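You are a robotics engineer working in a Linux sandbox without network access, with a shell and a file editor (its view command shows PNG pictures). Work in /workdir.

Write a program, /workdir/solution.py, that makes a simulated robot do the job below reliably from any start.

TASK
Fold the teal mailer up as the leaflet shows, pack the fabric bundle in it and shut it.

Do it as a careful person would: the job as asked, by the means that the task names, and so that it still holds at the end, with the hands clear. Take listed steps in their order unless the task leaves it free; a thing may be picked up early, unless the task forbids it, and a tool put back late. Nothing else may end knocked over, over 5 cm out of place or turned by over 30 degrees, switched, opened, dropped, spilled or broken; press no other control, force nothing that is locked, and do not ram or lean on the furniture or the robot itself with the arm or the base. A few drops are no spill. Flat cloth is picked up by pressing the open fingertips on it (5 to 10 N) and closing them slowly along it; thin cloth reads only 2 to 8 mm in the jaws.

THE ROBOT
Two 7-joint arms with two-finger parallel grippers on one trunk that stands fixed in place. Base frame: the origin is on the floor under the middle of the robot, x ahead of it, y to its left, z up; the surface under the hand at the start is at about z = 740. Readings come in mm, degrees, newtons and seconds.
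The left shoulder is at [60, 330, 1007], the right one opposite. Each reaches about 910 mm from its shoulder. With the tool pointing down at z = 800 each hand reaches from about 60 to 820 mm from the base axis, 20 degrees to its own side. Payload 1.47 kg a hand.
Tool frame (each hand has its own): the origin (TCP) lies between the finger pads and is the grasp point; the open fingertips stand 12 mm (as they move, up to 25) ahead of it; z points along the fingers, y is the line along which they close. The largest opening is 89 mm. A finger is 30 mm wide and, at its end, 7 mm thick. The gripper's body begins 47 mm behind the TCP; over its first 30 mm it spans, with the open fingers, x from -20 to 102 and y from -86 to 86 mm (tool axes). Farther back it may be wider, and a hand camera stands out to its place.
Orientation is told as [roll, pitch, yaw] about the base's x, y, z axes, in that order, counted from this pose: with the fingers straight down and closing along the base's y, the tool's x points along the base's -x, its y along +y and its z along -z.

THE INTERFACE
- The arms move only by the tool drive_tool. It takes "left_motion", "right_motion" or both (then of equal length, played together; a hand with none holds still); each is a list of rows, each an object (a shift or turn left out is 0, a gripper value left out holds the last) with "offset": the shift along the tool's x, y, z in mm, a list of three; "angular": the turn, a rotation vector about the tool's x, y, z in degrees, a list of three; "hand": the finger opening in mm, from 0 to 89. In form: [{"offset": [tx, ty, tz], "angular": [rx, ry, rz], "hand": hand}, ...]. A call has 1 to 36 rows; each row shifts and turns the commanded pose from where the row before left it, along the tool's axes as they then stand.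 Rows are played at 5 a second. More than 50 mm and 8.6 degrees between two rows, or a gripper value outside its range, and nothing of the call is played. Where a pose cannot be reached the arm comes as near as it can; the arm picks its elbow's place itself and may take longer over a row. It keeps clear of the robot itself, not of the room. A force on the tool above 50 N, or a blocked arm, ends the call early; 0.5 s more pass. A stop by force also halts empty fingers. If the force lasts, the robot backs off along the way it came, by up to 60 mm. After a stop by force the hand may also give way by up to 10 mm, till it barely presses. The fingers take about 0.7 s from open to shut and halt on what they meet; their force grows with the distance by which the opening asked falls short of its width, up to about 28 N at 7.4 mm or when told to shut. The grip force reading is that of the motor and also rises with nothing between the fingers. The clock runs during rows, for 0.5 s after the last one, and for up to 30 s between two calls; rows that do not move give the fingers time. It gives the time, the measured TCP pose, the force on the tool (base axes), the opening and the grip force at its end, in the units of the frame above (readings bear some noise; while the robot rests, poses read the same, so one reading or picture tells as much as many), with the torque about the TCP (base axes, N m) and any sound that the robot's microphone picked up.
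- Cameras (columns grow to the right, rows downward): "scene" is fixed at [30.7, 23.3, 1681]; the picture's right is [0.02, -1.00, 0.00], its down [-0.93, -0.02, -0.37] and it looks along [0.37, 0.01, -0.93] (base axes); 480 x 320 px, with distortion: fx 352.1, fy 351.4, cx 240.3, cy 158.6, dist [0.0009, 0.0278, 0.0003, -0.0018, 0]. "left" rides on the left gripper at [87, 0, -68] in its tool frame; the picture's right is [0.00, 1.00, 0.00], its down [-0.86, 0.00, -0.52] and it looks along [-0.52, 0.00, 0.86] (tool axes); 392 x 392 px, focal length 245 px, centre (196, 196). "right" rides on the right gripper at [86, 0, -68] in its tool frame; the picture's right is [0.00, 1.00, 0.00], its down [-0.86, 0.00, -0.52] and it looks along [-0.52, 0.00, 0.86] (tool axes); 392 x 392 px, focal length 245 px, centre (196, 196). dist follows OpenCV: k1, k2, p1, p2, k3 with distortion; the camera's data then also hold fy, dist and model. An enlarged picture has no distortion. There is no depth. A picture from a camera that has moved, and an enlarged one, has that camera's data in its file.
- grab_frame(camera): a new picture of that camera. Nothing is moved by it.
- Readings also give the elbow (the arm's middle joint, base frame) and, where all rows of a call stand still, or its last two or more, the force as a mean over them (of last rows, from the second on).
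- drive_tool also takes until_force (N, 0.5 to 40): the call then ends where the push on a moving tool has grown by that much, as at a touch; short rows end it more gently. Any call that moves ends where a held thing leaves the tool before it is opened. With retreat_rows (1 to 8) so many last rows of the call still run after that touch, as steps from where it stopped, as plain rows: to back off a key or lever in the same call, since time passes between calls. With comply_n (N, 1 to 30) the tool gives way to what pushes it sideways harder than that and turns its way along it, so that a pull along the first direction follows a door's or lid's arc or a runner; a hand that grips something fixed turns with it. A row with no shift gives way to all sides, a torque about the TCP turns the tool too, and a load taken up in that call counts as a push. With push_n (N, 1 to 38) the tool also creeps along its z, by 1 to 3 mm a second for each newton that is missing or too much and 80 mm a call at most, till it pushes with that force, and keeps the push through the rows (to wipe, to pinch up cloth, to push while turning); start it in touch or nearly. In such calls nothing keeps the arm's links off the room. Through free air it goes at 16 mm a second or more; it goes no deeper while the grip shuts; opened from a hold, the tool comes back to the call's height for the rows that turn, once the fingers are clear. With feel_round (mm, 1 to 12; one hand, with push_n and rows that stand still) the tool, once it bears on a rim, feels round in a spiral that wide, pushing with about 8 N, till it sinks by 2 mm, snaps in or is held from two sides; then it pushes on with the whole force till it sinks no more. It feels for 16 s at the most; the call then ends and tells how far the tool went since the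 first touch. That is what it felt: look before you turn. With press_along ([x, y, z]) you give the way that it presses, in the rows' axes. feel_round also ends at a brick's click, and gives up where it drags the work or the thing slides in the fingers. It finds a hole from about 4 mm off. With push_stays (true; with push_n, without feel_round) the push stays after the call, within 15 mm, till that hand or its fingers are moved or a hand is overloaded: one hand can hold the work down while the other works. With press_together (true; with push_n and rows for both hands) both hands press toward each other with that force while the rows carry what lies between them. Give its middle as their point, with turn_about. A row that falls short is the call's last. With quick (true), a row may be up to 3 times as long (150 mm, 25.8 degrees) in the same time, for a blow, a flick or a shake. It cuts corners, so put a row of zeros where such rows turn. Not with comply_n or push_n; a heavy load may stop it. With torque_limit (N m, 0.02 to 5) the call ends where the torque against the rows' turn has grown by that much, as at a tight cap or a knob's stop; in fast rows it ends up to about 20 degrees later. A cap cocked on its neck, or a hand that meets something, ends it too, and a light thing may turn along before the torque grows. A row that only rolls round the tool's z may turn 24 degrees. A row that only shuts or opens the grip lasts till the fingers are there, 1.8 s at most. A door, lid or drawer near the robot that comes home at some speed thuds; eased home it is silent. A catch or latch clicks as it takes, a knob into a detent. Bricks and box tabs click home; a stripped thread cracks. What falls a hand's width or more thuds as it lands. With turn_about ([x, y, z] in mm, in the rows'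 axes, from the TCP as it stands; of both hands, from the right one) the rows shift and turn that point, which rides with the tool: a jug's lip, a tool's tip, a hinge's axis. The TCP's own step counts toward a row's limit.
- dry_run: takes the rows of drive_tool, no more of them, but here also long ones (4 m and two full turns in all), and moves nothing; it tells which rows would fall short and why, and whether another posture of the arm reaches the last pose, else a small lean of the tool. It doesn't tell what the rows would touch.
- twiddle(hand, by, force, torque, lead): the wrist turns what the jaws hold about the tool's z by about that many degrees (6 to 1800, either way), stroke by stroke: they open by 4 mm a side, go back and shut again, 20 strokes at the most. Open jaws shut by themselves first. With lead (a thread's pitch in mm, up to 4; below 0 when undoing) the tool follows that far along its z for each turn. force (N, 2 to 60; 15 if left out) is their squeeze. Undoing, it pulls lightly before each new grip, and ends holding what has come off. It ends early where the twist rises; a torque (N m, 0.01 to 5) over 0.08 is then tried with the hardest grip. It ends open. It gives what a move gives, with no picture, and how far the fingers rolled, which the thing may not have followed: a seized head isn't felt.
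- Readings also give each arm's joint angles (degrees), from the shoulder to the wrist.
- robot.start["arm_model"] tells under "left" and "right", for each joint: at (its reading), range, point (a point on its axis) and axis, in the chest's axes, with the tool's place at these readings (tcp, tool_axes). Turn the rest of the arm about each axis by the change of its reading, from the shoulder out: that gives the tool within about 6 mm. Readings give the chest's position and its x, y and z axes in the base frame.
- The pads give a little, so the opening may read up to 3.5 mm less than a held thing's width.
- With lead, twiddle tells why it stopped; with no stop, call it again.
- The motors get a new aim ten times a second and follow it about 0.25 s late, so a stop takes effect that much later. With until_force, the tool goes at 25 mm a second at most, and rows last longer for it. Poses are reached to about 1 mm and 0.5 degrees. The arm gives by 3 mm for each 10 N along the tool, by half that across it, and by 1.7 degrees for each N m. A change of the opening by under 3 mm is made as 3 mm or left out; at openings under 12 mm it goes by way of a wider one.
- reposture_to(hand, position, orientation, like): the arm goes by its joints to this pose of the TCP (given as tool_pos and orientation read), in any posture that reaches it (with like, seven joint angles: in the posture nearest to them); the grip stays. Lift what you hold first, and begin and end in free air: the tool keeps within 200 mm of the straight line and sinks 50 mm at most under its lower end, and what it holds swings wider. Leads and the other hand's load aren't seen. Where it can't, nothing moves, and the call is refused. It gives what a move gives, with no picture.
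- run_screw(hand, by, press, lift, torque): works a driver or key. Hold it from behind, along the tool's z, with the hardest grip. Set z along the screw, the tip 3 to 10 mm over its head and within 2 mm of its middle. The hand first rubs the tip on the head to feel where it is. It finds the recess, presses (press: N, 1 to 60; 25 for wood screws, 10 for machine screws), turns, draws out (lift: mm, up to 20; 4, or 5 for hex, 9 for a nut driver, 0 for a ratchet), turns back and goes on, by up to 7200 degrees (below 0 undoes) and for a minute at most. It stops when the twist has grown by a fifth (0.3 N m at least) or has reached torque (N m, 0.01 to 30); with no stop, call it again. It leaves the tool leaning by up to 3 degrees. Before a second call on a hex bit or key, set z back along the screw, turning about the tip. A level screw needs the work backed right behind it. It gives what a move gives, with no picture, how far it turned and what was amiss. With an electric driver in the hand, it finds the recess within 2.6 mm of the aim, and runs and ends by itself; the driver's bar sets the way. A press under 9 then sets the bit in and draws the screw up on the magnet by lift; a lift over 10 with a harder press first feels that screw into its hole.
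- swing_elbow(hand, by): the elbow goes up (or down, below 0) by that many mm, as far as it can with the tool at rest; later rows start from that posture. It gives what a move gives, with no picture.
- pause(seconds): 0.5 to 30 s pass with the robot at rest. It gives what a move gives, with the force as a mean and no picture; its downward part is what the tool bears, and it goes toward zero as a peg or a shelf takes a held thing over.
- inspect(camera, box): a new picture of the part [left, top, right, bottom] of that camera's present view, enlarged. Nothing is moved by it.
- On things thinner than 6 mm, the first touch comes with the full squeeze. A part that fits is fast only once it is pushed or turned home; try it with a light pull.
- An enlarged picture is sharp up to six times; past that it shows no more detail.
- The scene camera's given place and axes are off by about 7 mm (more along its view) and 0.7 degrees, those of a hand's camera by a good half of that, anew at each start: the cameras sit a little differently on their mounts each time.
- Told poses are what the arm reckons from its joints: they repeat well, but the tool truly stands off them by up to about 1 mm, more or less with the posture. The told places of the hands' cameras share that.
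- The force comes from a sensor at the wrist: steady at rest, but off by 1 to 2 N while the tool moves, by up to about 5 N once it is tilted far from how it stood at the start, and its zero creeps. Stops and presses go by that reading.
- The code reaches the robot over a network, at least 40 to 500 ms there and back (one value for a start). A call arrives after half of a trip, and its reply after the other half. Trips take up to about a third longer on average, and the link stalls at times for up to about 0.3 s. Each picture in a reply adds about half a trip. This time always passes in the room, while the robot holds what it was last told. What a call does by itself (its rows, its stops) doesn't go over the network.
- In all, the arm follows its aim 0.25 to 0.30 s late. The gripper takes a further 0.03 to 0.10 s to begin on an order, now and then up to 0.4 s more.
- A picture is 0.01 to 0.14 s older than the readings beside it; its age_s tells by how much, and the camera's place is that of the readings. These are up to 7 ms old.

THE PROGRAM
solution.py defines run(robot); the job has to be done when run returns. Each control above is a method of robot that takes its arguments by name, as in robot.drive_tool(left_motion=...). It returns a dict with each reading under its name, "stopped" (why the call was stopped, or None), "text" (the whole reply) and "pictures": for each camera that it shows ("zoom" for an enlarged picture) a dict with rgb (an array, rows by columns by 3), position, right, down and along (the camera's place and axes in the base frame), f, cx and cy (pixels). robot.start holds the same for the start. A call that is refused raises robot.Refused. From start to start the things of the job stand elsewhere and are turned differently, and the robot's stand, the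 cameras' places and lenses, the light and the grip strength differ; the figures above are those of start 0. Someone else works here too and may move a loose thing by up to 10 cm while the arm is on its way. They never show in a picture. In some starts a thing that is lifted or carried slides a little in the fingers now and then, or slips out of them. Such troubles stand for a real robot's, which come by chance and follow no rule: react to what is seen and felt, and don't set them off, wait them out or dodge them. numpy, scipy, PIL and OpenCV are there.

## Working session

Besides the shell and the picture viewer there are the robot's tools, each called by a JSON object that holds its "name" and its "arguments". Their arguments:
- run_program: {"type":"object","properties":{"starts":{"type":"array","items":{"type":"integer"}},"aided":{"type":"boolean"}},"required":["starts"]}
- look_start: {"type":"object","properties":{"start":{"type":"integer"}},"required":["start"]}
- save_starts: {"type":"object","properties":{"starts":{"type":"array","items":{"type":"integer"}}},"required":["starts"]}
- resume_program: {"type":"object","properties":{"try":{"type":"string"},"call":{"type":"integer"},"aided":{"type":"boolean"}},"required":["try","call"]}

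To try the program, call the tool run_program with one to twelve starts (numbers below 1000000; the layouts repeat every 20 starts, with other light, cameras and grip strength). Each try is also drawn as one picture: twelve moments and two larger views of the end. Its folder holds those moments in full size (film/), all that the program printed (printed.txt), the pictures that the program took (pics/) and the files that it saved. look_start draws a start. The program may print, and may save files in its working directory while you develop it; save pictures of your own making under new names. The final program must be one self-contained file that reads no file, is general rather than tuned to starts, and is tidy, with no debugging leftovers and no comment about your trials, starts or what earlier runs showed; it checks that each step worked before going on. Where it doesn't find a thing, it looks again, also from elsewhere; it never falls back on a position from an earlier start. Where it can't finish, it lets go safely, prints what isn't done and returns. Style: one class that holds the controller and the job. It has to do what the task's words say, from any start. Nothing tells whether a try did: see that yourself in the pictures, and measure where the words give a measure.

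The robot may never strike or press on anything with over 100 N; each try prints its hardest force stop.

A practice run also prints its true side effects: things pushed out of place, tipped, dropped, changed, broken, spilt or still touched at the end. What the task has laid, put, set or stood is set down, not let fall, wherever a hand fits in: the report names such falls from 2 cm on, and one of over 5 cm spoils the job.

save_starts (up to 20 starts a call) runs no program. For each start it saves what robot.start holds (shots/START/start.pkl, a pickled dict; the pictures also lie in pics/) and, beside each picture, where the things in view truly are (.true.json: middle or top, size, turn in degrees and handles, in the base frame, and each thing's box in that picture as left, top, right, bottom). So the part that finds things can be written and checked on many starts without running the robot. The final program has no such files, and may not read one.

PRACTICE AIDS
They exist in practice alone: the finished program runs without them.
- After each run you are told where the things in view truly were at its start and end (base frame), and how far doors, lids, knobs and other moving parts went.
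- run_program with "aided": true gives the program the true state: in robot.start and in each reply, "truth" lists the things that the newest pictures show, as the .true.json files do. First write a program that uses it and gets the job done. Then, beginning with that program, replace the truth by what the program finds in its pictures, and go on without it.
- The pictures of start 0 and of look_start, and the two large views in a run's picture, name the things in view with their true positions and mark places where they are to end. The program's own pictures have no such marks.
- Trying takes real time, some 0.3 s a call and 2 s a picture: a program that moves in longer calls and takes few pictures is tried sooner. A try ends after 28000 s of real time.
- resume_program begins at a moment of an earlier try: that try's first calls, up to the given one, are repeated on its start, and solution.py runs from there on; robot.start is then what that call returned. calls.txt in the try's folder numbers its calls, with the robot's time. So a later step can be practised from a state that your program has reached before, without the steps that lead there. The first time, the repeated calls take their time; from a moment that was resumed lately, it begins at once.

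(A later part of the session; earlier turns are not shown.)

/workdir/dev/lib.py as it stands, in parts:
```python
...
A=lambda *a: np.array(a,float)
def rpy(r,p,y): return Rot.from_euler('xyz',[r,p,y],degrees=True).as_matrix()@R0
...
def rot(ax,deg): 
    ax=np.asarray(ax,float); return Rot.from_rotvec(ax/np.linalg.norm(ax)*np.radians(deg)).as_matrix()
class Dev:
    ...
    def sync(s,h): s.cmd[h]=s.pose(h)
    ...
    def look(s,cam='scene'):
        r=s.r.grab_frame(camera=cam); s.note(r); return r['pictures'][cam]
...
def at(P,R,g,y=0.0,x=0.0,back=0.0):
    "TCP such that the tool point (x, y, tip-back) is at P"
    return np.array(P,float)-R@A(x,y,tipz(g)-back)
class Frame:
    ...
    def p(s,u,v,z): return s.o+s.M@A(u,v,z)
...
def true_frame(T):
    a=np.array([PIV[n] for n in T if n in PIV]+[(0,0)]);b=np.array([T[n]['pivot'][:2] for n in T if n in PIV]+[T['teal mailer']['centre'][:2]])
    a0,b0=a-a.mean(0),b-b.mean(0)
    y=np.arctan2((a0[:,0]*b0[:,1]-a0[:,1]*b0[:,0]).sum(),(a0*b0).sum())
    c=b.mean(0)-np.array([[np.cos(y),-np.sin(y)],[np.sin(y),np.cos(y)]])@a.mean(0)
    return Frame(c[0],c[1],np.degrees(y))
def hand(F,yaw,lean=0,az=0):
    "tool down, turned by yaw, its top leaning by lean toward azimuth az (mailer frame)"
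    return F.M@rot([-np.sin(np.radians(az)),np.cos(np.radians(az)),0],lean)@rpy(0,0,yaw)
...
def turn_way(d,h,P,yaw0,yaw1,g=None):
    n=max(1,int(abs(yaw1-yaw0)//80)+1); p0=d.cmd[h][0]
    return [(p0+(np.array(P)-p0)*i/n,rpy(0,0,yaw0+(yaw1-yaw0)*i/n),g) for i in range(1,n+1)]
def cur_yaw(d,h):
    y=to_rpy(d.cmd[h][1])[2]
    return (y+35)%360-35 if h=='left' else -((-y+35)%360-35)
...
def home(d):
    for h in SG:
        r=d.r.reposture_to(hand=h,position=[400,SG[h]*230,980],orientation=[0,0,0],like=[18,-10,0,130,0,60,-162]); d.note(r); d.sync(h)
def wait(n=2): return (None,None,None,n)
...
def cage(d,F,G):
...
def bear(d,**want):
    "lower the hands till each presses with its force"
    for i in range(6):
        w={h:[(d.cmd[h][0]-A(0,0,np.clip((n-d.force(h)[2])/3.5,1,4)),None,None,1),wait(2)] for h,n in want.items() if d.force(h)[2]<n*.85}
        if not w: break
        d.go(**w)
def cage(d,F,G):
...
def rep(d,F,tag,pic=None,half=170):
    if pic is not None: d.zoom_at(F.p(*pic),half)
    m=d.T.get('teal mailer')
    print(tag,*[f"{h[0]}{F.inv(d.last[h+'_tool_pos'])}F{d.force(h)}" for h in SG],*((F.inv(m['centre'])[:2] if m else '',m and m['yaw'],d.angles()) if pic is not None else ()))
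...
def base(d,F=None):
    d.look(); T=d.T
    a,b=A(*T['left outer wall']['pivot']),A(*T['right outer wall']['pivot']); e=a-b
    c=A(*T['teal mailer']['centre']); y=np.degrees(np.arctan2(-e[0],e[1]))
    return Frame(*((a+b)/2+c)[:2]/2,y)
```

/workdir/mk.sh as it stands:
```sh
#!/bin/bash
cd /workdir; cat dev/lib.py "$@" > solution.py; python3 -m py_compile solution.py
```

```bash
cd /workdir
cat >> dev/lib.py <<'E'
class Flap:
    "finger side against a flap: hinge point (u,v), outward azimuth az, length L"
    def __init__(s,d,F,h,H,az,L,yaw,g):
        s.__dict__.update(locals()); s.n=A(np.cos(np.radians(az)),np.sin(np.radians(az)),0); s.e=np.cross([0,0,1],s.n)
        s.k=1 if abs((yaw-az+180)%360-180)<90 else -1
    def pose(s,r,z,lean=0,roll=0,skew=0):
        R=s.F.M@rot([0,0,1],skew)@rot(s.e,lean)@rot(s.n,roll)@rpy(0,0,s.yaw)
        return at(s.F.p(*(A(*s.H,0)+s.n*r-s.e*(s.g/2+5))[:2],z),R,s.g,x=15*s.k,y=-s.k*(s.g/2+5)),R,s.g
    def arc(s,a,r,drop=0,lean=0,roll=0,skew=0):
        c,n=np.cos(np.radians(a)),np.sin(np.radians(a))
        return s.pose(r*c+1.5*n+drop*np.tan(np.radians(-lean)),1.5+r*n-1.5*c-drop,lean,roll,skew)
    def go(s,way,**kw): return s.d.go(**{s.h:way},**kw)
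    def seat(s,skew=0):
        r=s.L+7+s.g*np.radians(skew)
        s.go([s.pose(r,20,skew=skew),wait()]); s.d.sync(s.h)
        s.go([s.pose(r,5,skew=skew)+(3,),s.pose(r,-1,skew=skew)+(3,),wait()]); bear(s.d,**{s.h:3})
        s.z0=s.d.cmd[s.h][0][2]-s.pose(0,0)[0][2]
class Holder:
    def __init__(s,d,F,h,u,v,yaw,lean,az,g,force):
        s.__dict__.update(locals()); s.R=hand(F,yaw,lean,az); s.x=(15 if abs((yaw-az)%360-180)<90 else -15) if lean else 0
        d.go(**{h:[s.pose(25)+(4,),s.pose(3)+(3,),s.pose(-3)+(3,),wait()]}); bear(d,**{h:force})
    def pose(s,z): return at(s.F.p(s.u,s.v,z),s.R,s.g,x=s.x),s.R,s.g
    def free(s,z=25):
        s.d.go(**{s.h:[(s.pose(3)[0],None,min(89,s.g+8),3),(s.pose(z)[0],None)]})
E
cat > dev/e11.py <<'E'
def run(robot):
    d=Dev(robot); F=true_frame(d.T); home(d)
    F=cage(d,F,Frame(335 if F.o[1]<100 else 295,20,0))
    front(d,F); F=base(d,F); back(d,F)
def front(d,F):
    f=Flap(d,F,'right',(-54,0),180,47,0,60); see=(-30,0,20)
    d.go(left=[(F.p(30,20,120),hand(F,180,30,0),60)],right=turn_way(d,'right',F.p(-120,-120,120),cur_yaw(d,'right'),0,60))
    H=Holder(d,F,'left',0,0,180,30,0,60,22); f.seat(5); z=f.z0; p=7; k=5.5
    d.go(right=[f.pose(47+k,z,skew=5)+(3,),f.pose(47+k-p,z,skew=5)+(4,),wait()],left=[wait(3),(d.cmd['left'][0]+F.M@A(-8,0,0),None,None,4),wait()]); rep(d,F,'edge')
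    f.go([f.pose(47+k-p-1,z,roll=7,skew=5)+(5,),wait()]); rep(d,F,'roll',see)
    f.go([f.pose(47-p-1,z,roll=7,skew=-1)+(4,),wait()]); rep(d,F,'swap',see)
    f.go([f.arc(a,39,6,0,7,-1) for a in range(12,41,4)]+[wait()]); rep(d,F,'40',see)
    f.go([f.arc(a,41,6,0,7*(80-a)/40) for a in range(44,81,6)]+[wait()]); rep(d,F,'80',see)
    f.go([f.pose(45,28)+(5,),f.pose(45,20)]); H.free(); H=Holder(d,F,'left',32,0,180,30,0,60,20); rep(d,F,'hop',see)
    f.go([f.arc(a,40,6*max(0,90-a)/45,np.clip((a-60)/3,0,20)) for a in range(42,169,6)]+[wait()]); rep(d,F,'168',see)
    f.go([f.arc(a,40,0,20) for a in range(160,69,-10)]+[f.pose(25,80)]); rep(d,F,'free',see)
    H.free(); d.go(left=[(F.p(30,100,150),hand(F,180))])
def back(d,F):
    f=Flap(d,F,'right',(54,0),0,194,0,60); see=(60,0,70)
    d.go(left=turn_way(d,'left',F.p(5,100,120),180,270,50),right=[(F.p(-60,-150,130),hand(F,0)),(F.p(200,-150,130),None),f.pose(205,90)])
    d.go(left=[(F.p(5,10,100),None)]); H=Holder(d,F,'left',5,10,270,0,0,50,18)
    f.seat(5); z=f.z0; p=5; k=5.5
    f.go([f.pose(194+k,z,skew=5)+(3,),f.pose(194+k-p,z,skew=5)+(3,),wait()]); rep(d,F,'edge')
    f.go([f.pose(194+k-p-1,z,roll=15,skew=5)+(5,),wait()]); rep(d,F,'roll',see,230)
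    f.go([f.pose(194-p,z,roll=15,skew=-1)+(4,),wait()]); rep(d,F,'swap',see,230)
    f.go([f.arc(a,189,14,min(25,(a-5)*2),15,-1) for a in range(6,25,2)]+[wait()]); rep(d,F,'24',see,230)
    f.go([f.arc(a,189,14,25,15*(60-a)/36) for a in range(28,61,4)]+[wait()]); rep(d,F,'60',see,230)
    f.go([f.pose(150,125,25)+(4,),f.pose(200,70,15)+(4,)]); rep(d,F,'rest',see,230)
    H.free(90); d.go(left=[(F.p(0,182,100),None)]); H=Holder(d,F,'left',0,182,270,25,90,78,16)
    f.go([f.arc(a,190,18,15*(90-a)/65) for a in range(25,91,5)]+[wait()]); rep(d,F,'90',see,230)
    f.go([f.arc(a,172) for a in range(95,156,5)]+[wait()]); rep(d,F,'155',see,230)
    f.go([f.arc(a,172) for a in range(145,69,-10)]+[f.pose(80,220)]); rep(d,F,'free',see,230)
    H.free(100); d.look()
E
./mk.sh dev/e11.py
```

```text
(no output)
```

{"name": "run_program", "arguments": {"starts": [15,11], "aided": true}}

```text
start 15: the program ran to its end; ended at 155 s after 73 calls; force stops 2, the hardest at 50 N; side effects: none; picture: runs/023_start15/film.png
truly, at the start (base frame, mm): teal mailer middle [398.0, 80.0, 741.0], turned -92.0 degrees; fabric bundle middle [529.0, -235.0, 755.0], turned 160.0 degrees; teal mailer inside top [402.0, 80.0, 743.0], turned -92.0 degrees; teal mailer left outer wall middle [402.0, 207.0, 741.0], turned to 0.0 degrees (shut 90.0, open 0.0); teal mailer left back ear middle [478.0, 201.0, 741.0], turned to 0.0 degrees (shut 90.0, open 0.0); teal mailer left wall top middle [403.0, 234.0, 741.0], turned to 0.0 degrees (shut 90.0, open 0.0); teal mailer left inner wall middle [403.0, 260.0, 741.0], turned to 0.0 degrees (shut 90.0, open 0.0); teal mailer left front ear middle [325.0, 206.0, 741.0], turned to -0.0 degrees (shut 90.0, open 0.0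); teal mailer back wall middle [475.0, 78.0, 741.0], turned to -0.0 degrees (shut 90.0, open 0.0); teal mailer right inner wall middle [392.0, -100.0, 741.0], turned to 0.0 degrees (shut 90.0, open 0.0); teal mailer left lid wing middle [556.0, 184.0, 741.0], turned to 0.0 degrees (shut 90.0, open 0.0); teal mailer right wall top middle [393.0, -74.0, 741.0], turned to 0.0 degrees (shut 90.0, open 0.0); teal mailer front wall middle [320.0, 83.0, 741.0], turned to 0.0 degrees (shut 90.0, open 0.0); teal mailer right back ear middle [470.0, -45.0, 741.0], turned to 0.0 degrees (shut 90.0, open 0.0); teal mailer right outer wall middle [394.0, -47.0, 741.0], turned to 0.0 degrees (shut 90.0, open 0.0); teal mailer lid middle [551.0, 75.0, 741.0], turned to -0.0 degrees (shut 90.0, open 0.0)
truly, at the end (base frame, mm): teal mailer middle [350.0, 20.0, 742.0], turned -93.0 degrees; fabric bundle middle [529.0, -235.0, 755.0], turned 160.0 degrees; teal mailer inside top [354.0, 20.0, 743.0], turned -93.0 degrees; teal mailer left inner wall middle [359.0, 200.0, 742.0], turned to 0.1 degrees (shut 90.0, open 0.0); teal mailer left wall top middle [357.0, 174.0, 742.0], turned to -0.1 degrees (shut 90.0, open 0.0); teal mailer left outer wall middle [356.0, 147.0, 742.0], turned to 0.0 degrees (shut 90.0, open 0.0); teal mailer left back ear middle [432.0, 139.0, 742.0], turned to 0.3 degrees (shut 90.0, open 0.0); teal mailer left front ear middle [280.0, 146.0, 742.0], turned to 0.1 degrees (shut 90.0, open 0.0); teal mailer left lid wing middle [510.0, 121.0, 742.0], turned to 0.1 degrees (shut 90.0, open 0.0); teal mailer back wall middle [428.0, 16.0, 742.0], turned to -0.0 degrees (shut 90.0, open 0.0); teal mailer front wall middle [273.0, 23.0, 742.0], turned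 to 1.2 degrees (shut 90.0, open 0.0); teal mailer lid middle [504.0, 13.0, 742.0], turned to 0.2 degrees (shut 90.0, open 0.0); teal mailer tuck flap middle [576.0, 9.0, 742.0], turned to 0.0 degrees (shut 90.0, open 0.0); teal mailer right lid wing middle [500.0, -96.0, 742.0], turned to 0.0 degrees (shut 90.0, open 0.0); teal mailer right back ear middle [421.0, -107.0, 742.0], turned to 0.2 degrees (shut 90.0, open 0.0); teal mailer right outer wall middle [345.0, -107.0, 742.0], turned to 0.3 degrees (shut 90.0, open 0.0)
truly, parts that move: teal mailer left outer wall turns from 90 (shut) to 0 (open) degrees: 0 at the start, -0.1 to 0.4 on the way, 0 at the end; teal mailer left back ear turns from 90 (shut) to 0 (open) degrees: 0 at the start, 0 to 0.3 on the way, 0.3 at the end; teal mailer left wall top turns from 90 (shut) to 0 (open) degrees: 0 at the start, -0.1 to 0 on the way, -0.1 at the end; teal mailer left inner wall turns from 90 (shut) to 0 (open) degrees: 0 at the start, 0 to 0.1 on the way, 0.1 at the end; teal mailer left front ear turns from 90 (shut) to 0 (open) degrees: -0 at the start, -0 to 0.2 on the way, 0.1 at the end; teal mailer back wall turns from 90 (shut) to 0 (open) degrees: -0 at the start, -0 to 3.1 on the way, -0 at the end; teal mailer right inner wall turns from 90 (shut) to 0 (open) degrees: 0 at the start, 0 to 0.1 on the way, 0.1 at the end; teal mailer left lid wing turns from 90 (shut) to 0 (open) degrees: 0 at the start, 0 to 0.1 on the way, 0.1 at the end
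cage {'left': np.float64(-1.0), 'right': np.float64(-3.3999999999999773)} (array([-0.1,  1.2,  1.1]), array([3.5, 2.6, 7.3])) (array([0.6, 0.5, 2.2]), array([2.1, 0. , 3. ]))
caged [8.9 2.7 0. ] -1.53
edge l[-3.3 -0.9 28.2]F[ 6.5  1.8 16.6] r[-121.3   -1.2   21. ]F[-20.2  -0.5  11.8]
STOP stopped in row 6 (left hand): the force on the tool passed its limit at 50 N (the readings are from after the stop); the commanded pose is now the measured one
roll l[-3.4 -1.8 29.1]F[-0.8  0.4  3.5] r[-112.8    0.3   24.3]F[-0.3  0.4  0.2] [ 3.1 -1.7] -91.0 RFE=1 ROW=0
swap l[-2.2 -1.2 29. ]F[ 1.  -0.4  3.1] r[-109.8    5.8   24.1]F[-3.8  0.5  4. ] [ 6.1 -1.6] -92.0 RFE=1 ROW=0
40 l[-2.4 -1.2 29. ]F[ 0.6 -0.1  3.4] r[-100.6    3.5   44.2]F[-0.2  0.1  0. ] [ 8.2 -2.5] -92.0 FW=1 RFE=1
80 l[-2.6 -1.1 29. ]F[0.7 0.1 3.6] r[-77.3   0.7  56.9]F[0.2 0.1 0. ] [ 8.2 -2.5] -92.0 FW=1 RFE=1
hop l[37.4 -3.  27.8]F[-4.5  1.4 18.8] r[-114.7    0.7   40.7]F[0.1 0.2 0. ] [ 8.2 -2.5] -92.0 FW=1 RFE=1
168 l[37.6 -3.1 27.8]F[-4.3  1.1 18.6] r[-37.3   1.5  27.4]F[-1.  -0.4  2.3] [ 9.2 -2.5] -92.0 FW=1 RFE=1
free l[37.7 -3.1 27.8]F[-4.4  1.3 19.4] r[-94.2   1.2 101.7]F[ 0.2 -0.2 -0.1] [ 9.2 -2.5] -92.0 FW=1 RFE=1
edge l[13.   8.5 25.4]F[-3.3  5.3 17.2] r[263.2  -0.6  20.9]F[6.3 1.6 1. ]
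roll l[12.8  7.9 25.3]F[-3.3  4.4 16.7] r[262.6  -6.8  29.1]F[5.4 1.1 0. ] [-1. -1.] -92.0 BW=3 FW=1 L=3 RFE=1
swap l[12.8  7.8 25.3]F[-3.3  4.  16.7] r[260.9  -8.8  28.8]F[4.5 0.6 1.6] [-1. -1.] -92.0 FW=1 RFE=1
STOP stopped in row 3 (left hand): the force on the tool passed its limit at 50 N (the readings are from after the stop); the commanded pose is now the measured one
24 l[13.   7.5 26.3]F[0.4 0.1 0.3] r[263.2 -10.4  39. ]F[ 0.3 -0.8  0.3] [-2.  -1.1] -93.0 FW=1 RFE=1
60 l[12.7  7.5 26.1]F[ 0.2 -0.1  1.8] r[164.4   1.4 162.3]F[-0.3  0.3  0.4] [-2.  -1.1] -93.0 FW=1 RFE=1
rest l[12.8  7.5 26.1]F[-0.1 -0.1  1.7] r[272.6   1.3  85.3]F[-0.2 -0.1  0. ] [-2.  -1.1] -93.0 FW=1 RFE=1
90 l[  9.5 172.6  22.4]F[-2.8 -1.5 14.1] r[ 68.8   1.1 194.2]F[-0.1  0.   0.1] [-2.  -1.1] -93.0 FW=1
155 l[  9.5 172.6  22.4]F[-2.6 -1.6 14. ] r[-88.2   1.2  96.2]F[-0.4  0.  -0.2] [-2.  -1.1] -93.0 FW=1 RFE=1
free l[  9.4 172.6  22.4]F[-3.8  0.1 14.7] r[147.8   0.2 240.4]F[-0.4  0.8 -0.5] [-2.  -1.1] -93.0 FW=1

start 11: the program ran to its end; ended at 145 s after 74 calls; force stops 1, the hardest at 50 N; side effects: none; picture: runs/023_start11/film.png
truly, at the start (base frame, mm): teal mailer middle [336.0, 136.0, 741.0], turned -104.0 degrees; fabric bundle middle [509.0, -288.0, 755.0], turned -32.0 degrees; teal mailer inside top [340.0, 136.0, 743.0], turned -104.0 degrees; leaflet middle [713.0, 170.0, 873.0], turned -81.0 degrees; teal mailer right lid wing middle [460.0, -7.0, 741.0], turned to 0.0 degrees (shut 90.0, open 0.0); teal mailer left lid wing middle [513.0, 204.0, 741.0], turned to 0.0 degrees (shut 90.0, open 0.0); teal mailer right back ear middle [380.0, -2.0, 741.0], turned to 0.0 degrees (shut 90.0, open 0.0); teal mailer left back ear middle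 [440.0, 237.0, 741.0], turned to 0.0 degrees (shut 90.0, open 0.0); teal mailer left inner wall middle [380.0, 311.0, 741.0], turned to 0.0 degrees (shut 90.0, open 0.0); teal mailer left wall top middle [374.0, 286.0, 741.0], turned to 0.0 degrees (shut 90.0, open 0.0); teal mailer right inner wall middle [292.0, -38.0, 741.0], turned to 0.0 degrees (shut 90.0, open 0.0); teal mailer right wall top middle [299.0, -13.0, 741.0], turned to 0.0 degrees (shut 90.0, open 0.0); teal mailer left outer wall middle [367.0, 260.0, 741.0], turned to 0.0 degrees (shut 90.0, open 0.0); teal mailer right outer wall middle [305.0, 13.0, 741.0], turned to 0.0 degrees (shut 90.0, open 0.0); teal mailer lid middle [485.0, 99.0, 741.0], turned to -0.0 degrees (shut 90.0, open 0.0); teal mailer tuck flap middle [555.0, 81.0, 741.0], turned to -0.0 degrees (shut 90.0, open 0.0)
truly, at the end (base frame, mm): teal mailer middle [298.0, 24.0, 742.0], turned -91.0 degrees; teal mailer inside top [302.0, 24.0, 743.0], turned -91.0 degrees; teal mailer left inner wall middle [301.0, 204.0, 742.0], turned to 0.0 degrees (shut 90.0, open 0.0); teal mailer left wall top middle [300.0, 178.0, 742.0], turned to -0.1 degrees (shut 90.0, open 0.0); teal mailer left outer wall middle [300.0, 151.0, 742.0], turned to 0.0 degrees (shut 90.0, open 0.0); teal mailer left back ear middle [376.0, 146.0, 742.0], turned to 0.0 degrees (shut 90.0, open 0.0); teal mailer left front ear middle [224.0, 148.0, 742.0], turned to 0.2 degrees (shut 90.0, open 0.0); teal mailer left lid wing middle [455.0, 130.0, 742.0], turned to 0.0 degrees (shut 90.0, open 0.0); teal mailer back wall middle [376.0, 23.0, 742.0], turned to -0.0 degrees (shut 90.0, open 0.0); teal mailer front wall middle [221.0, 25.0, 742.0], turned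 to 0.2 degrees (shut 90.0, open 0.0); teal mailer lid middle [452.0, 22.0, 742.0], turned to 0.0 degrees (shut 90.0, open 0.0); teal mailer tuck flap middle [524.0, 21.0, 742.0], turned to -0.0 degrees (shut 90.0, open 0.0); teal mailer right lid wing middle [452.0, -87.0, 742.0], turned to 0.0 degrees (shut 90.0, open 0.0); teal mailer right back ear middle [373.0, -100.0, 742.0], turned to 0.0 degrees (shut 90.0, open 0.0); teal mailer right outer wall middle [296.0, -103.0, 742.0], turned to 0.0 degrees (shut 90.0, open 0.0); teal mailer right wall top middle [296.0, -130.0, 742.0], turned to 0.0 degrees (shut 90.0, open 0.0)
truly, parts that move: teal mailer right lid wing turns from 90 (shut) to 0 (open) degrees: 0 at the start, 0 to 0 on the way, 0 at the end; teal mailer left lid wing turns from 90 (shut) to 0 (open) degrees: 0 at the start, 0 to 0 on the way, 0 at the end; teal mailer right back ear turns from 90 (shut) to 0 (open) degrees: 0 at the start, 0 to 0 on the way, 0 at the end; teal mailer left back ear turns from 90 (shut) to 0 (open) degrees: 0 at the start, 0 to 0 on the way, 0 at the end; teal mailer left inner wall turns from 90 (shut) to 0 (open) degrees: 0 at the start, 0 to 0.1 on the way, 0 at the end; teal mailer left wall top turns from 90 (shut) to 0 (open) degrees: 0 at the start, -0.1 to 0 on the way, -0.1 at the end; teal mailer right inner wall turns from 90 (shut) to 0 (open) degrees: 0 at the start, 0 to 0.1 on the way, 0.1 at the end; teal mailer right wall top turns from 90 (shut) to 0 (open) degrees: 0 at the start, 0 to 0 on the way, 0 at the end
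cage {'left': np.float64(-2.0), 'right': np.float64(-3.0)} (array([0.6, 1.6, 1.8]), array([3.1, 4.3, 9.2])) (array([0.8, 1. , 0.8]), array([-1.1,  1. ,  2.2]))
caged [7.9 3.9 0. ] -0.8
edge l[-2.6 -1.1 27.7]F[ 4.3  1.8 16.2] r[-111.6   -1.1   24.2]F[-0.5  0.   0. ]
roll l[-2.7 -1.1 27.7]F[ 4.4  1.8 16.4] r[-110.6    2.2   28. ]F[-0.2  0.1  0.1] [0.1 0.1] -91.0 
swap l[-2.7 -1.1 27.7]F[ 4.3  2.1 16.2] r[-108.5    2.8   28.3]F[-0.2 -0.1 -0.1] [0.1 0.1] -91.0 
40 l[-2.8 -1.1 27.7]F[ 4.1  1.6 16.4] r[-100.5    3.    54.6]F[-0.3  0.  -0.1] [0.1 0.1] -91.0 
80 l[-2.9 -1.1 27.7]F[ 4.2  1.7 16.2] r[-78.1  -0.1  66.7]F[-0.6  0.   0.2] [0.1 0.1] -91.0 
hop l[29.5 -1.1 27.4]F[-5.2  2.4 19. ] r[-114.1    0.7   51. ]F[0.  0.2 0.2] [0.1 0.1] -91.0 
168 l[29.7 -1.5 27.5]F[-5.   2.8 19.1] r[-37.5   0.6  36.6]F[-0.6  0.7  0.4] [ 0.1 -0.9] -91.0 
free l[29.7 -1.6 27.5]F[-5.4  2.6 19.6] r[-94.8   0.7 111.5]F[-0.2  0.3  0.2] [ 0.1 -0.9] -91.0 
edge l[ 6.7  9.7 25.1]F[-2.1  5.5 17.4] r[263.4   0.9  20.3]F[3.8 0.1 3.2]
roll l[ 6.5  9.  25. ]F[-2.3  4.  16.9] r[262.7  -5.4  28.1]F[4.3 1.  2.5] [-0.2 -0.8] -91.0 BW=3 L=3
swap l[ 6.5  8.9 25. ]F[-2.1  4.4 16.6] r[260.6  -7.8  27.8]F[ 1.7 -0.4  3.5] [-0.2 -0.8] -91.0 
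STOP stopped in row 4 (left hand): the force on the tool passed its limit at 50 N (the readings are from after the stop); the commanded pose is now the measured one
24 l[ 5.9  9.  25.8]F[-0.5  0.5  1.4] r[262.2  -8.6  41.6]F[ 0.2 -0.5  0.5] [-4.2 -0.8] -91.0 
60 l[ 5.7  9.  25.8]F[-0.5 -0.3  1.3] r[165.    0.5 163. ]F[ 0.3 -0.1 -0.2] [-4.2 -0.8] -91.0 
rest l[ 5.7  9.2 25.8]F[-0.2  0.5  1.7] r[273.4  -0.2  86.1]F[ 0.   0.4 -0.3] [-4.2 -0.8] -91.0 
90 l[  2.8 173.   22.5]F[-3.2 -1.5 16.7] r[ 69.4   0.4 194.1]F[-0.1  0.5 -0.2] [-4.2 -0.8] -91.0 
155 l[  2.8 173.   22.5]F[-3.1 -1.3 16.7] r[-87.3   1.5  95.9]F[-0.3  0.2 -0.1] [-4.2 -0.8] -91.0 
free l[  2.8 173.   22.5]F[-3.2 -1.3 16.9] r[148.2   0.8 241. ]F[-0.2  0.  -0.1] [-4.2 -0.8] -91.0
```

```bash
cd /workdir && ls && cat dev/lib.py
```

```text
__pycache__
a.png
all.png
b.png
dev
mk.sh
pics
runs
shots
show.sh
solution.py
start0
import numpy as np, cv2, pickle
from scipy.spatial.transform import Rotation as Rot, Slerp
np.set_printoptions(precision=1,suppress=True,linewidth=200)
R0=np.diag([-1.,1.,-1.])
A=lambda *a: np.array(a,float)
def rpy(r,p,y): return Rot.from_euler('xyz',[r,p,y],degrees=True).as_matrix()@R0
def to_rpy(R): return Rot.from_matrix(R@R0).as_euler('xyz',degrees=True)
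def rot(ax,deg): 
    ax=np.asarray(ax,float); return Rot.from_rotvec(ax/np.linalg.norm(ax)*np.radians(deg)).as_matrix()
class Dev:
    def __init__(s,robot):
        s.r=robot; s.last=dict(robot.start); s.n=0
        s.cmd={}; s.log=[]
        for h in ('left','right'): s.sync(h)
        s.T={}
        s.note(robot.start)
    def note(s,r):
        if r.get('pictures') and r.get('truth'): s.T={t['name'].replace('teal mailer ',''):t for t in r['truth']}
        for k,v in r.items(): s.last[k]=v
    def pose(s,h): return np.array(s.last[h+'_tool_pos'],float), rpy(*s.last[h+'_orientation'])
    def sync(s,h): s.cmd[h]=s.pose(h)
    def force(s,h): return np.array(s.last[h+'_force'])
    def plan(s,h,way,step=40,ang=8):
        p,R=s.cmd[h]; out=[]
        for w in way:
            q,Q=w[0],w[1]; g=w[2] if len(w)>2 else None
            n=w[3] if len(w)>3 else None
            q=p if q is None else np.array(q,float); Q=R if Q is None else Q
            rv=Rot.from_matrix(R.T@Q).as_rotvec()
            k=max(1,int(np.ceil(max(np.linalg.norm(q-p)/step,np.degrees(np.linalg.norm(rv))/ang))),n or 1)
            for i in range(1,k+1):
                out.append((p+(q-p)*i/k,R@Rot.from_rotvec(rv*i/k).as_matrix(),g))
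            p,R=q,Q
        return out
    def rows(s,h,pl):
        p,R=s.cmd[h]; out=[]
        for q,Q,g in pl:
            d={'offset':(R.T@(q-p)).tolist(),'angular':np.degrees(Rot.from_matrix(R.T@Q).as_rotvec()).tolist()}
            if g is not None: d['hand']=float(g)
            out.append(d); p,R=q,Q
        return out
    def go(s,left=None,right=None,step=40,ang=8,show=False,**kw):
        pl={h:s.plan(h,w,step,ang) for h,w in (('left',left),('right',right)) if w}
        n=max(len(v) for v in pl.values())
        for h in pl: pl[h]+= [pl[h][-1]]*(n-len(pl[h]))
        for i in range(0,n,36):
            a={h+'_motion':s.rows(h,pl[h][i:i+36]) for h in pl}
            r=s.r.drive_tool(**a,**kw); s.note(r); s.n+=1
            if show: print(r['text'])
            for l in r['text'].split('\n'):
                if ('reach' in l or 'sound' in l or 'click' in l or 'short' in l) : print('!!',l[:170])
            for h in pl: s.cmd[h]=pl[h][i:i+36][-1][:2]
            s.log.append(f"{s.n} t{r['t']} "+' '.join(f"{h[0]}{'*' if h in pl else ' '} {A(*r[h+'_tool_pos'])-s.cmd[h][0]} F{s.force(h)} g{r[h+'_opening']}" for h in s.cmd)+' '+r['text'].replace('\n',' | ')[:0]); open('log.txt','w').write('\n'.join(s.log))
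            if r['stopped'] or kw.get('push_n') or kw.get('comply_n'):
                if r['stopped']: print('STOP',r['stopped'])
                for h in pl: s.sync(h)
                if r['stopped']: break
        return r
    def look(s,cam='scene'):
        r=s.r.grab_frame(camera=cam); s.note(r); return r['pictures'][cam]
    def zoom(s,cam,box):
        r=s.r.inspect(camera=cam,box=[int(b) for b in box]); s.note(r); return r['pictures']['zoom']
    def zoom_at(s,P,half,cam='scene'):
        c=s.r.start['pictures'][cam] if 'pictures' in s.r.start and cam in s.r.start['pictures'] else s.cam0
        d=np.array(P,float)-c['position']; z=d@c['along']
        u=c['cx']+c['f']*(d@c['right'])/z; v=c['cy']+c['f']*(d@c['down'])/z
        w=half*c['f']/z
        return s.zoom(cam,[max(0,u-1.5*w),max(0,v-w),min(480,u+1.5*w),min(320,v+w)])
    def angles(s):
        ab=lambda n:''.join(w[0] for w in n.split()).upper()
        return ' '.join(f"{ab(n)}={t['now']:.0f}" for n,t in sorted(s.T.items()) if 'now' in t and abs(t['now'])>0.4)
    def st(s,tag=''):
        m=s.T.get('teal mailer',{})
        print(tag,'t',s.last['t'],*[f"{h[0].upper()} {A(*s.last[h+'_tool_pos'])} F{s.force(h)} g{s.last[h+'_opening']}" for h in ('left','right')],'|',m.get('centre'),m.get('yaw'),m.get('tilt'),s.angles())
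def tipz(g):
    c=(g/2-9)/55.0
    return 55*np.sqrt(1-c*c)-29.9
def at(P,R,g,y=0.0,x=0.0,back=0.0):
    "TCP such that the tool point (x, y, tip-back) is at P"
    return np.array(P,float)-R@A(x,y,tipz(g)-back)
class Frame:
    def __init__(s,x,y,yaw,z=740.):
        s.o=A(x,y,z); s.yaw=yaw; s.M=rot([0,0,1],yaw)
    def p(s,u,v,z): return s.o+s.M@A(u,v,z)
    def R(s,r,p,y): return s.M@rpy(r,p,y)
    def inv(s,P): return s.M.T@(np.array(P,float)-s.o)
PIV={'back wall':(54,0),'front wall':(-54,0),'left back ear':(78.2,99.8),'right back ear':(78.2,-99.8),'left front ear':(-78.2,99.8),'right front ear':(-78.2,-99.8),
 'left inner wall':(0,157),'right inner wall':(0,-157),'left lid wing':(151.7,92),'right lid wing':(151.7,-92),'left outer wall':(0,103.2),'right outer wall':(0,-103.2),
 'left wall top':(0,150.2),'right wall top':(0,-150.2),'lid':(101,0),'tuck flap':(205.7,0)}
def true_frame(T):
    a=np.array([PIV[n] for n in T if n in PIV]+[(0,0)]);b=np.array([T[n]['pivot'][:2] for n in T if n in PIV]+[T['teal mailer']['centre'][:2]])
    a0,b0=a-a.mean(0),b-b.mean(0)
    y=np.arctan2((a0[:,0]*b0[:,1]-a0[:,1]*b0[:,0]).sum(),(a0*b0).sum())
    c=b.mean(0)-np.array([[np.cos(y),-np.sin(y)],[np.sin(y),np.cos(y)]])@a.mean(0)
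    return Frame(c[0],c[1],np.degrees(y))
def hand(F,yaw,lean=0,az=0):
    "tool down, turned by yaw, its top leaning by lean toward azimuth az (mailer frame)"
    return F.M@rot([-np.sin(np.radians(az)),np.cos(np.radians(az)),0],lean)@rpy(0,0,yaw)
SG={'left':1,'right':-1}
def turn_way(d,h,P,yaw0,yaw1,g=None):
    n=max(1,int(abs(yaw1-yaw0)//80)+1); p0=d.cmd[h][0]
    return [(p0+(np.array(P)-p0)*i/n,rpy(0,0,yaw0+(yaw1-yaw0)*i/n),g) for i in range(1,n+1)]
def cur_yaw(d,h):
    y=to_rpy(d.cmd[h][1])[2]
    return (y+35)%360-35 if h=='left' else -((-y+35)%360-35)
def push(d,h,n,along=(0,0,-1),rows=6,**kw):
    R=d.cmd[h][1]
    return d.go(**{h:[(None,None,None,rows)]},push_n=n,press_along=(R.T@A(*along)).tolist(),**kw)
def home(d):
    for h in SG:
        r=d.r.reposture_to(hand=h,position=[400,SG[h]*230,980],orientation=[0,0,0],like=[18,-10,0,130,0,60,-162]); d.note(r); d.sync(h)
def wait(n=2): return (None,None,None,n)
def hold(d,h,P,R,g,force=18,x=0):
    "press the fingertips on P till the force is there"
    d.go(**{h:[(at(P+[0,0,30],R,g,x=x),R,g),(at(P+[0,0,3],R,g,x=x),None,None,3),(at(P-[0,0,3],R,g,x=x),None,None,3),wait()]})
    for i in range(4):
        f=d.force(h)
        if f[2]>force-2.5: break
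        d.go(**{h:[(d.cmd[h][0]+A(0,0,-min(4,(force-f[2])/3.)),None,None,2),wait()]})
def cage(d,F,G):
    k=1 if F.yaw>G.yaw else -1; g=60; Z=-1.2
    def pose(F,h,out,z):
        s=SG[h]; R=hand(F,180,5.5,90*s); return at(F.p(s*k*(70+out),s*(153+out),z),R,g,y=-s*g/2),R
    d.go(**{h:turn_way(d,h,pose(F,h,12,100)[0],cur_yaw(d,h),F.yaw+180*SG[h],g)+[pose(F,h,12,12)] for h in SG})
    d.go(**{h:[pose(F,h,12,Z)+(None,3),pose(F,h,0,Z)+(None,4)] for h in SG}); print('in',*[(A(*d.last[h+'_tool_pos'])-d.cmd[h][0],d.force(h)) for h in SG])
    n=int(max(np.linalg.norm(F.o-G.o)/10,abs(F.yaw-G.yaw)/3))+2
    Fs=[Frame(*(F.o+(G.o-F.o)*i/n)[:2],F.yaw+(G.yaw-F.yaw)*i/n) for i in range(1,n+1)]
    d.go(**{h:[pose(f,h,0,Z) for f in Fs]+[wait()] for h in SG}); print('cage',*[(A(*d.last[h+'_tool_pos'])-d.cmd[h][0],d.force(h)) for h in SG])
    d.go(**{h:[pose(G,h,8,1)+(None,2),pose(G,h,8,150)] for h in SG})
    d.look(); T=true_frame(d.T); print('caged',T.o-G.o,round(T.yaw-G.yaw,2)); return T
def bear(d,**want):
    "lower the hands till each presses with its force"
    for i in range(6):
        w={h:[(d.cmd[h][0]-A(0,0,np.clip((n-d.force(h)[2])/3.5,1,4)),None,None,1),wait(2)] for h,n in want.items() if d.force(h)[2]<n*.85}
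        if not w: break
        d.go(**w)
def cage(d,F,G):
    k=1 if F.yaw>G.yaw else -1; g=60; Z={h:-1. for h in SG}
    def pose(F,h,out,z):
        s=SG[h]; R=hand(F,180,5.5,90*s); return at(F.p(s*k*(70+out),s*(153+out),z),R,g,y=-s*g/2),R
    d.go(**{h:turn_way(d,h,pose(F,h,12,100)[0],cur_yaw(d,h),F.yaw+180*SG[h],g)+[pose(F,h,12,12),pose(F,h,12,-1)+(None,3),wait()] for h in SG})
    bear(d,left=5,right=5)
    for h in SG: Z[h]=d.cmd[h][0][2]-pose(F,h,12,0)[0][2]
    n=int(max(np.linalg.norm(F.o-G.o)/10,abs(F.yaw-G.yaw)/3))+2
    Fs=[Frame(*(F.o+(G.o-F.o)*i/n)[:2],F.yaw+(G.yaw-F.yaw)*i/n) for i in range(1,n+1)]
    d.go(**{h:[pose(F,h,0,Z[h])+(None,4)]+[pose(f,h,0,Z[h]) for f in Fs]+[wait()] for h in SG}); print('cage',Z,*[(A(*d.last[h+'_tool_pos'])-d.cmd[h][0],d.force(h)) for h in SG])
    d.go(**{h:[pose(G,h,8,1)+(None,2),pose(G,h,8,150)] for h in SG})
    d.look(); T=true_frame(d.T); print('caged',T.o-G.o,round(T.yaw-G.yaw,2)); return T
def rep(d,F,tag,pic=None,half=170):
    if pic is not None: d.zoom_at(F.p(*pic),half)
    m=d.T.get('teal mailer')
    print(tag,*[f"{h[0]}{F.inv(d.last[h+'_tool_pos'])}F{d.force(h)}" for h in SG],*((F.inv(m['centre'])[:2] if m else '',m and m['yaw'],d.angles()) if pic is not None else ()))
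class Flap:
    "finger side against a flap: hinge point (u,v), outward azimuth az, length L"
    def __init__(s,d,F,h,H,az,L,yaw,g):
        s.__dict__.update(locals()); s.n=A(np.cos(np.radians(az)),np.sin(np.radians(az)),0)
        s.x=15 if abs((yaw-az+180)%360-180)<90 else -15
    def pose(s,r,z,lean=0):
        R=hand(s.F,s.yaw,lean,s.az); return at(s.F.p(*(A(*s.H,0)+s.n*r)[:2],z),R,s.g,x=s.x),R,s.g
    def arc(s,a,r,drop=0,lean=0):
        c,n=np.cos(np.radians(a)),np.sin(np.radians(a))
        return s.pose(r*c+1.5*n,1.5+r*n-1.5*c-drop,lean)
    def go(s,way,**kw): return s.d.go(**{s.h:way},**kw)
    def seat(s):
        s.go([s.pose(s.L+8,20),s.pose(s.L+8,5)+(3,),s.pose(s.L+8,-.5)+(3,),wait()]); bear(s.d,**{s.h:3})
        s.z0=s.d.cmd[s.h][0][2]-s.pose(0,0)[0][2]

def base(d,F=None):
    d.look(); T=d.T
    a,b=A(*T['left outer wall']['pivot']),A(*T['right outer wall']['pivot']); e=a-b
    c=A(*T['teal mailer']['centre']); y=np.degrees(np.arctan2(-e[0],e[1]))
    return Frame(*((a+b)/2+c)[:2]/2,y)
class Flap:
    "finger side against a flap: hinge point (u,v), outward azimuth az, length L"
    def __init__(s,d,F,h,H,az,L,yaw,g):
        s.__dict__.update(locals()); s.n=A(np.cos(np.radians(az)),np.sin(np.radians(az)),0); s.e=np.cross([0,0,1],s.n)
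        s.k=1 if abs((yaw-az+180)%360-180)<90 else -1
    def pose(s,r,z,lean=0,roll=0,skew=0):
        R=s.F.M@rot([0,0,1],skew)@rot(s.e,lean)@rot(s.n,roll)@rpy(0,0,s.yaw)
        return at(s.F.p(*(A(*s.H,0)+s.n*r-s.e*(s.g/2+5))[:2],z),R,s.g,x=15*s.k,y=-s.k*(s.g/2+5)),R,s.g
    def arc(s,a,r,drop=0,lean=0,roll=0,skew=0):
        c,n=np.cos(np.radians(a)),np.sin(np.radians(a))
        return s.pose(r*c+1.5*n+drop*np.tan(np.radians(-lean)),1.5+r*n-1.5*c-drop,lean,roll,skew)
    def go(s,way,**kw): return s.d.go(**{s.h:way},**kw)
    def seat(s,skew=0):
        r=s.L+7+s.g*np.radians(skew)
        s.go([s.pose(r,20,skew=skew),wait()]); s.d.sync(s.h)
        s.go([s.pose(r,5,skew=skew)+(3,),s.pose(r,-1,skew=skew)+(3,),wait()]); bear(s.d,**{s.h:3})
        s.z0=s.d.cmd[s.h][0][2]-s.pose(0,0)[0][2]
class Holder:
    def __init__(s,d,F,h,u,v,yaw,lean,az,g,force):
        s.__dict__.update(locals()); s.R=hand(F,yaw,lean,az); s.x=(15 if abs((yaw-az)%360-180)<90 else -15) if lean else 0
        d.go(**{h:[s.pose(25)+(4,),s.pose(3)+(3,),s.pose(-3)+(3,),wait()]}); bear(d,**{h:force})
    def pose(s,z): return at(s.F.p(s.u,s.v,z),s.R,s.g,x=s.x),s.R,s.g
    def free(s,z=25):
        s.d.go(**{s.h:[(s.pose(3)[0],None,min(89,s.g+8),3),(s.pose(z)[0],None)]})
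```

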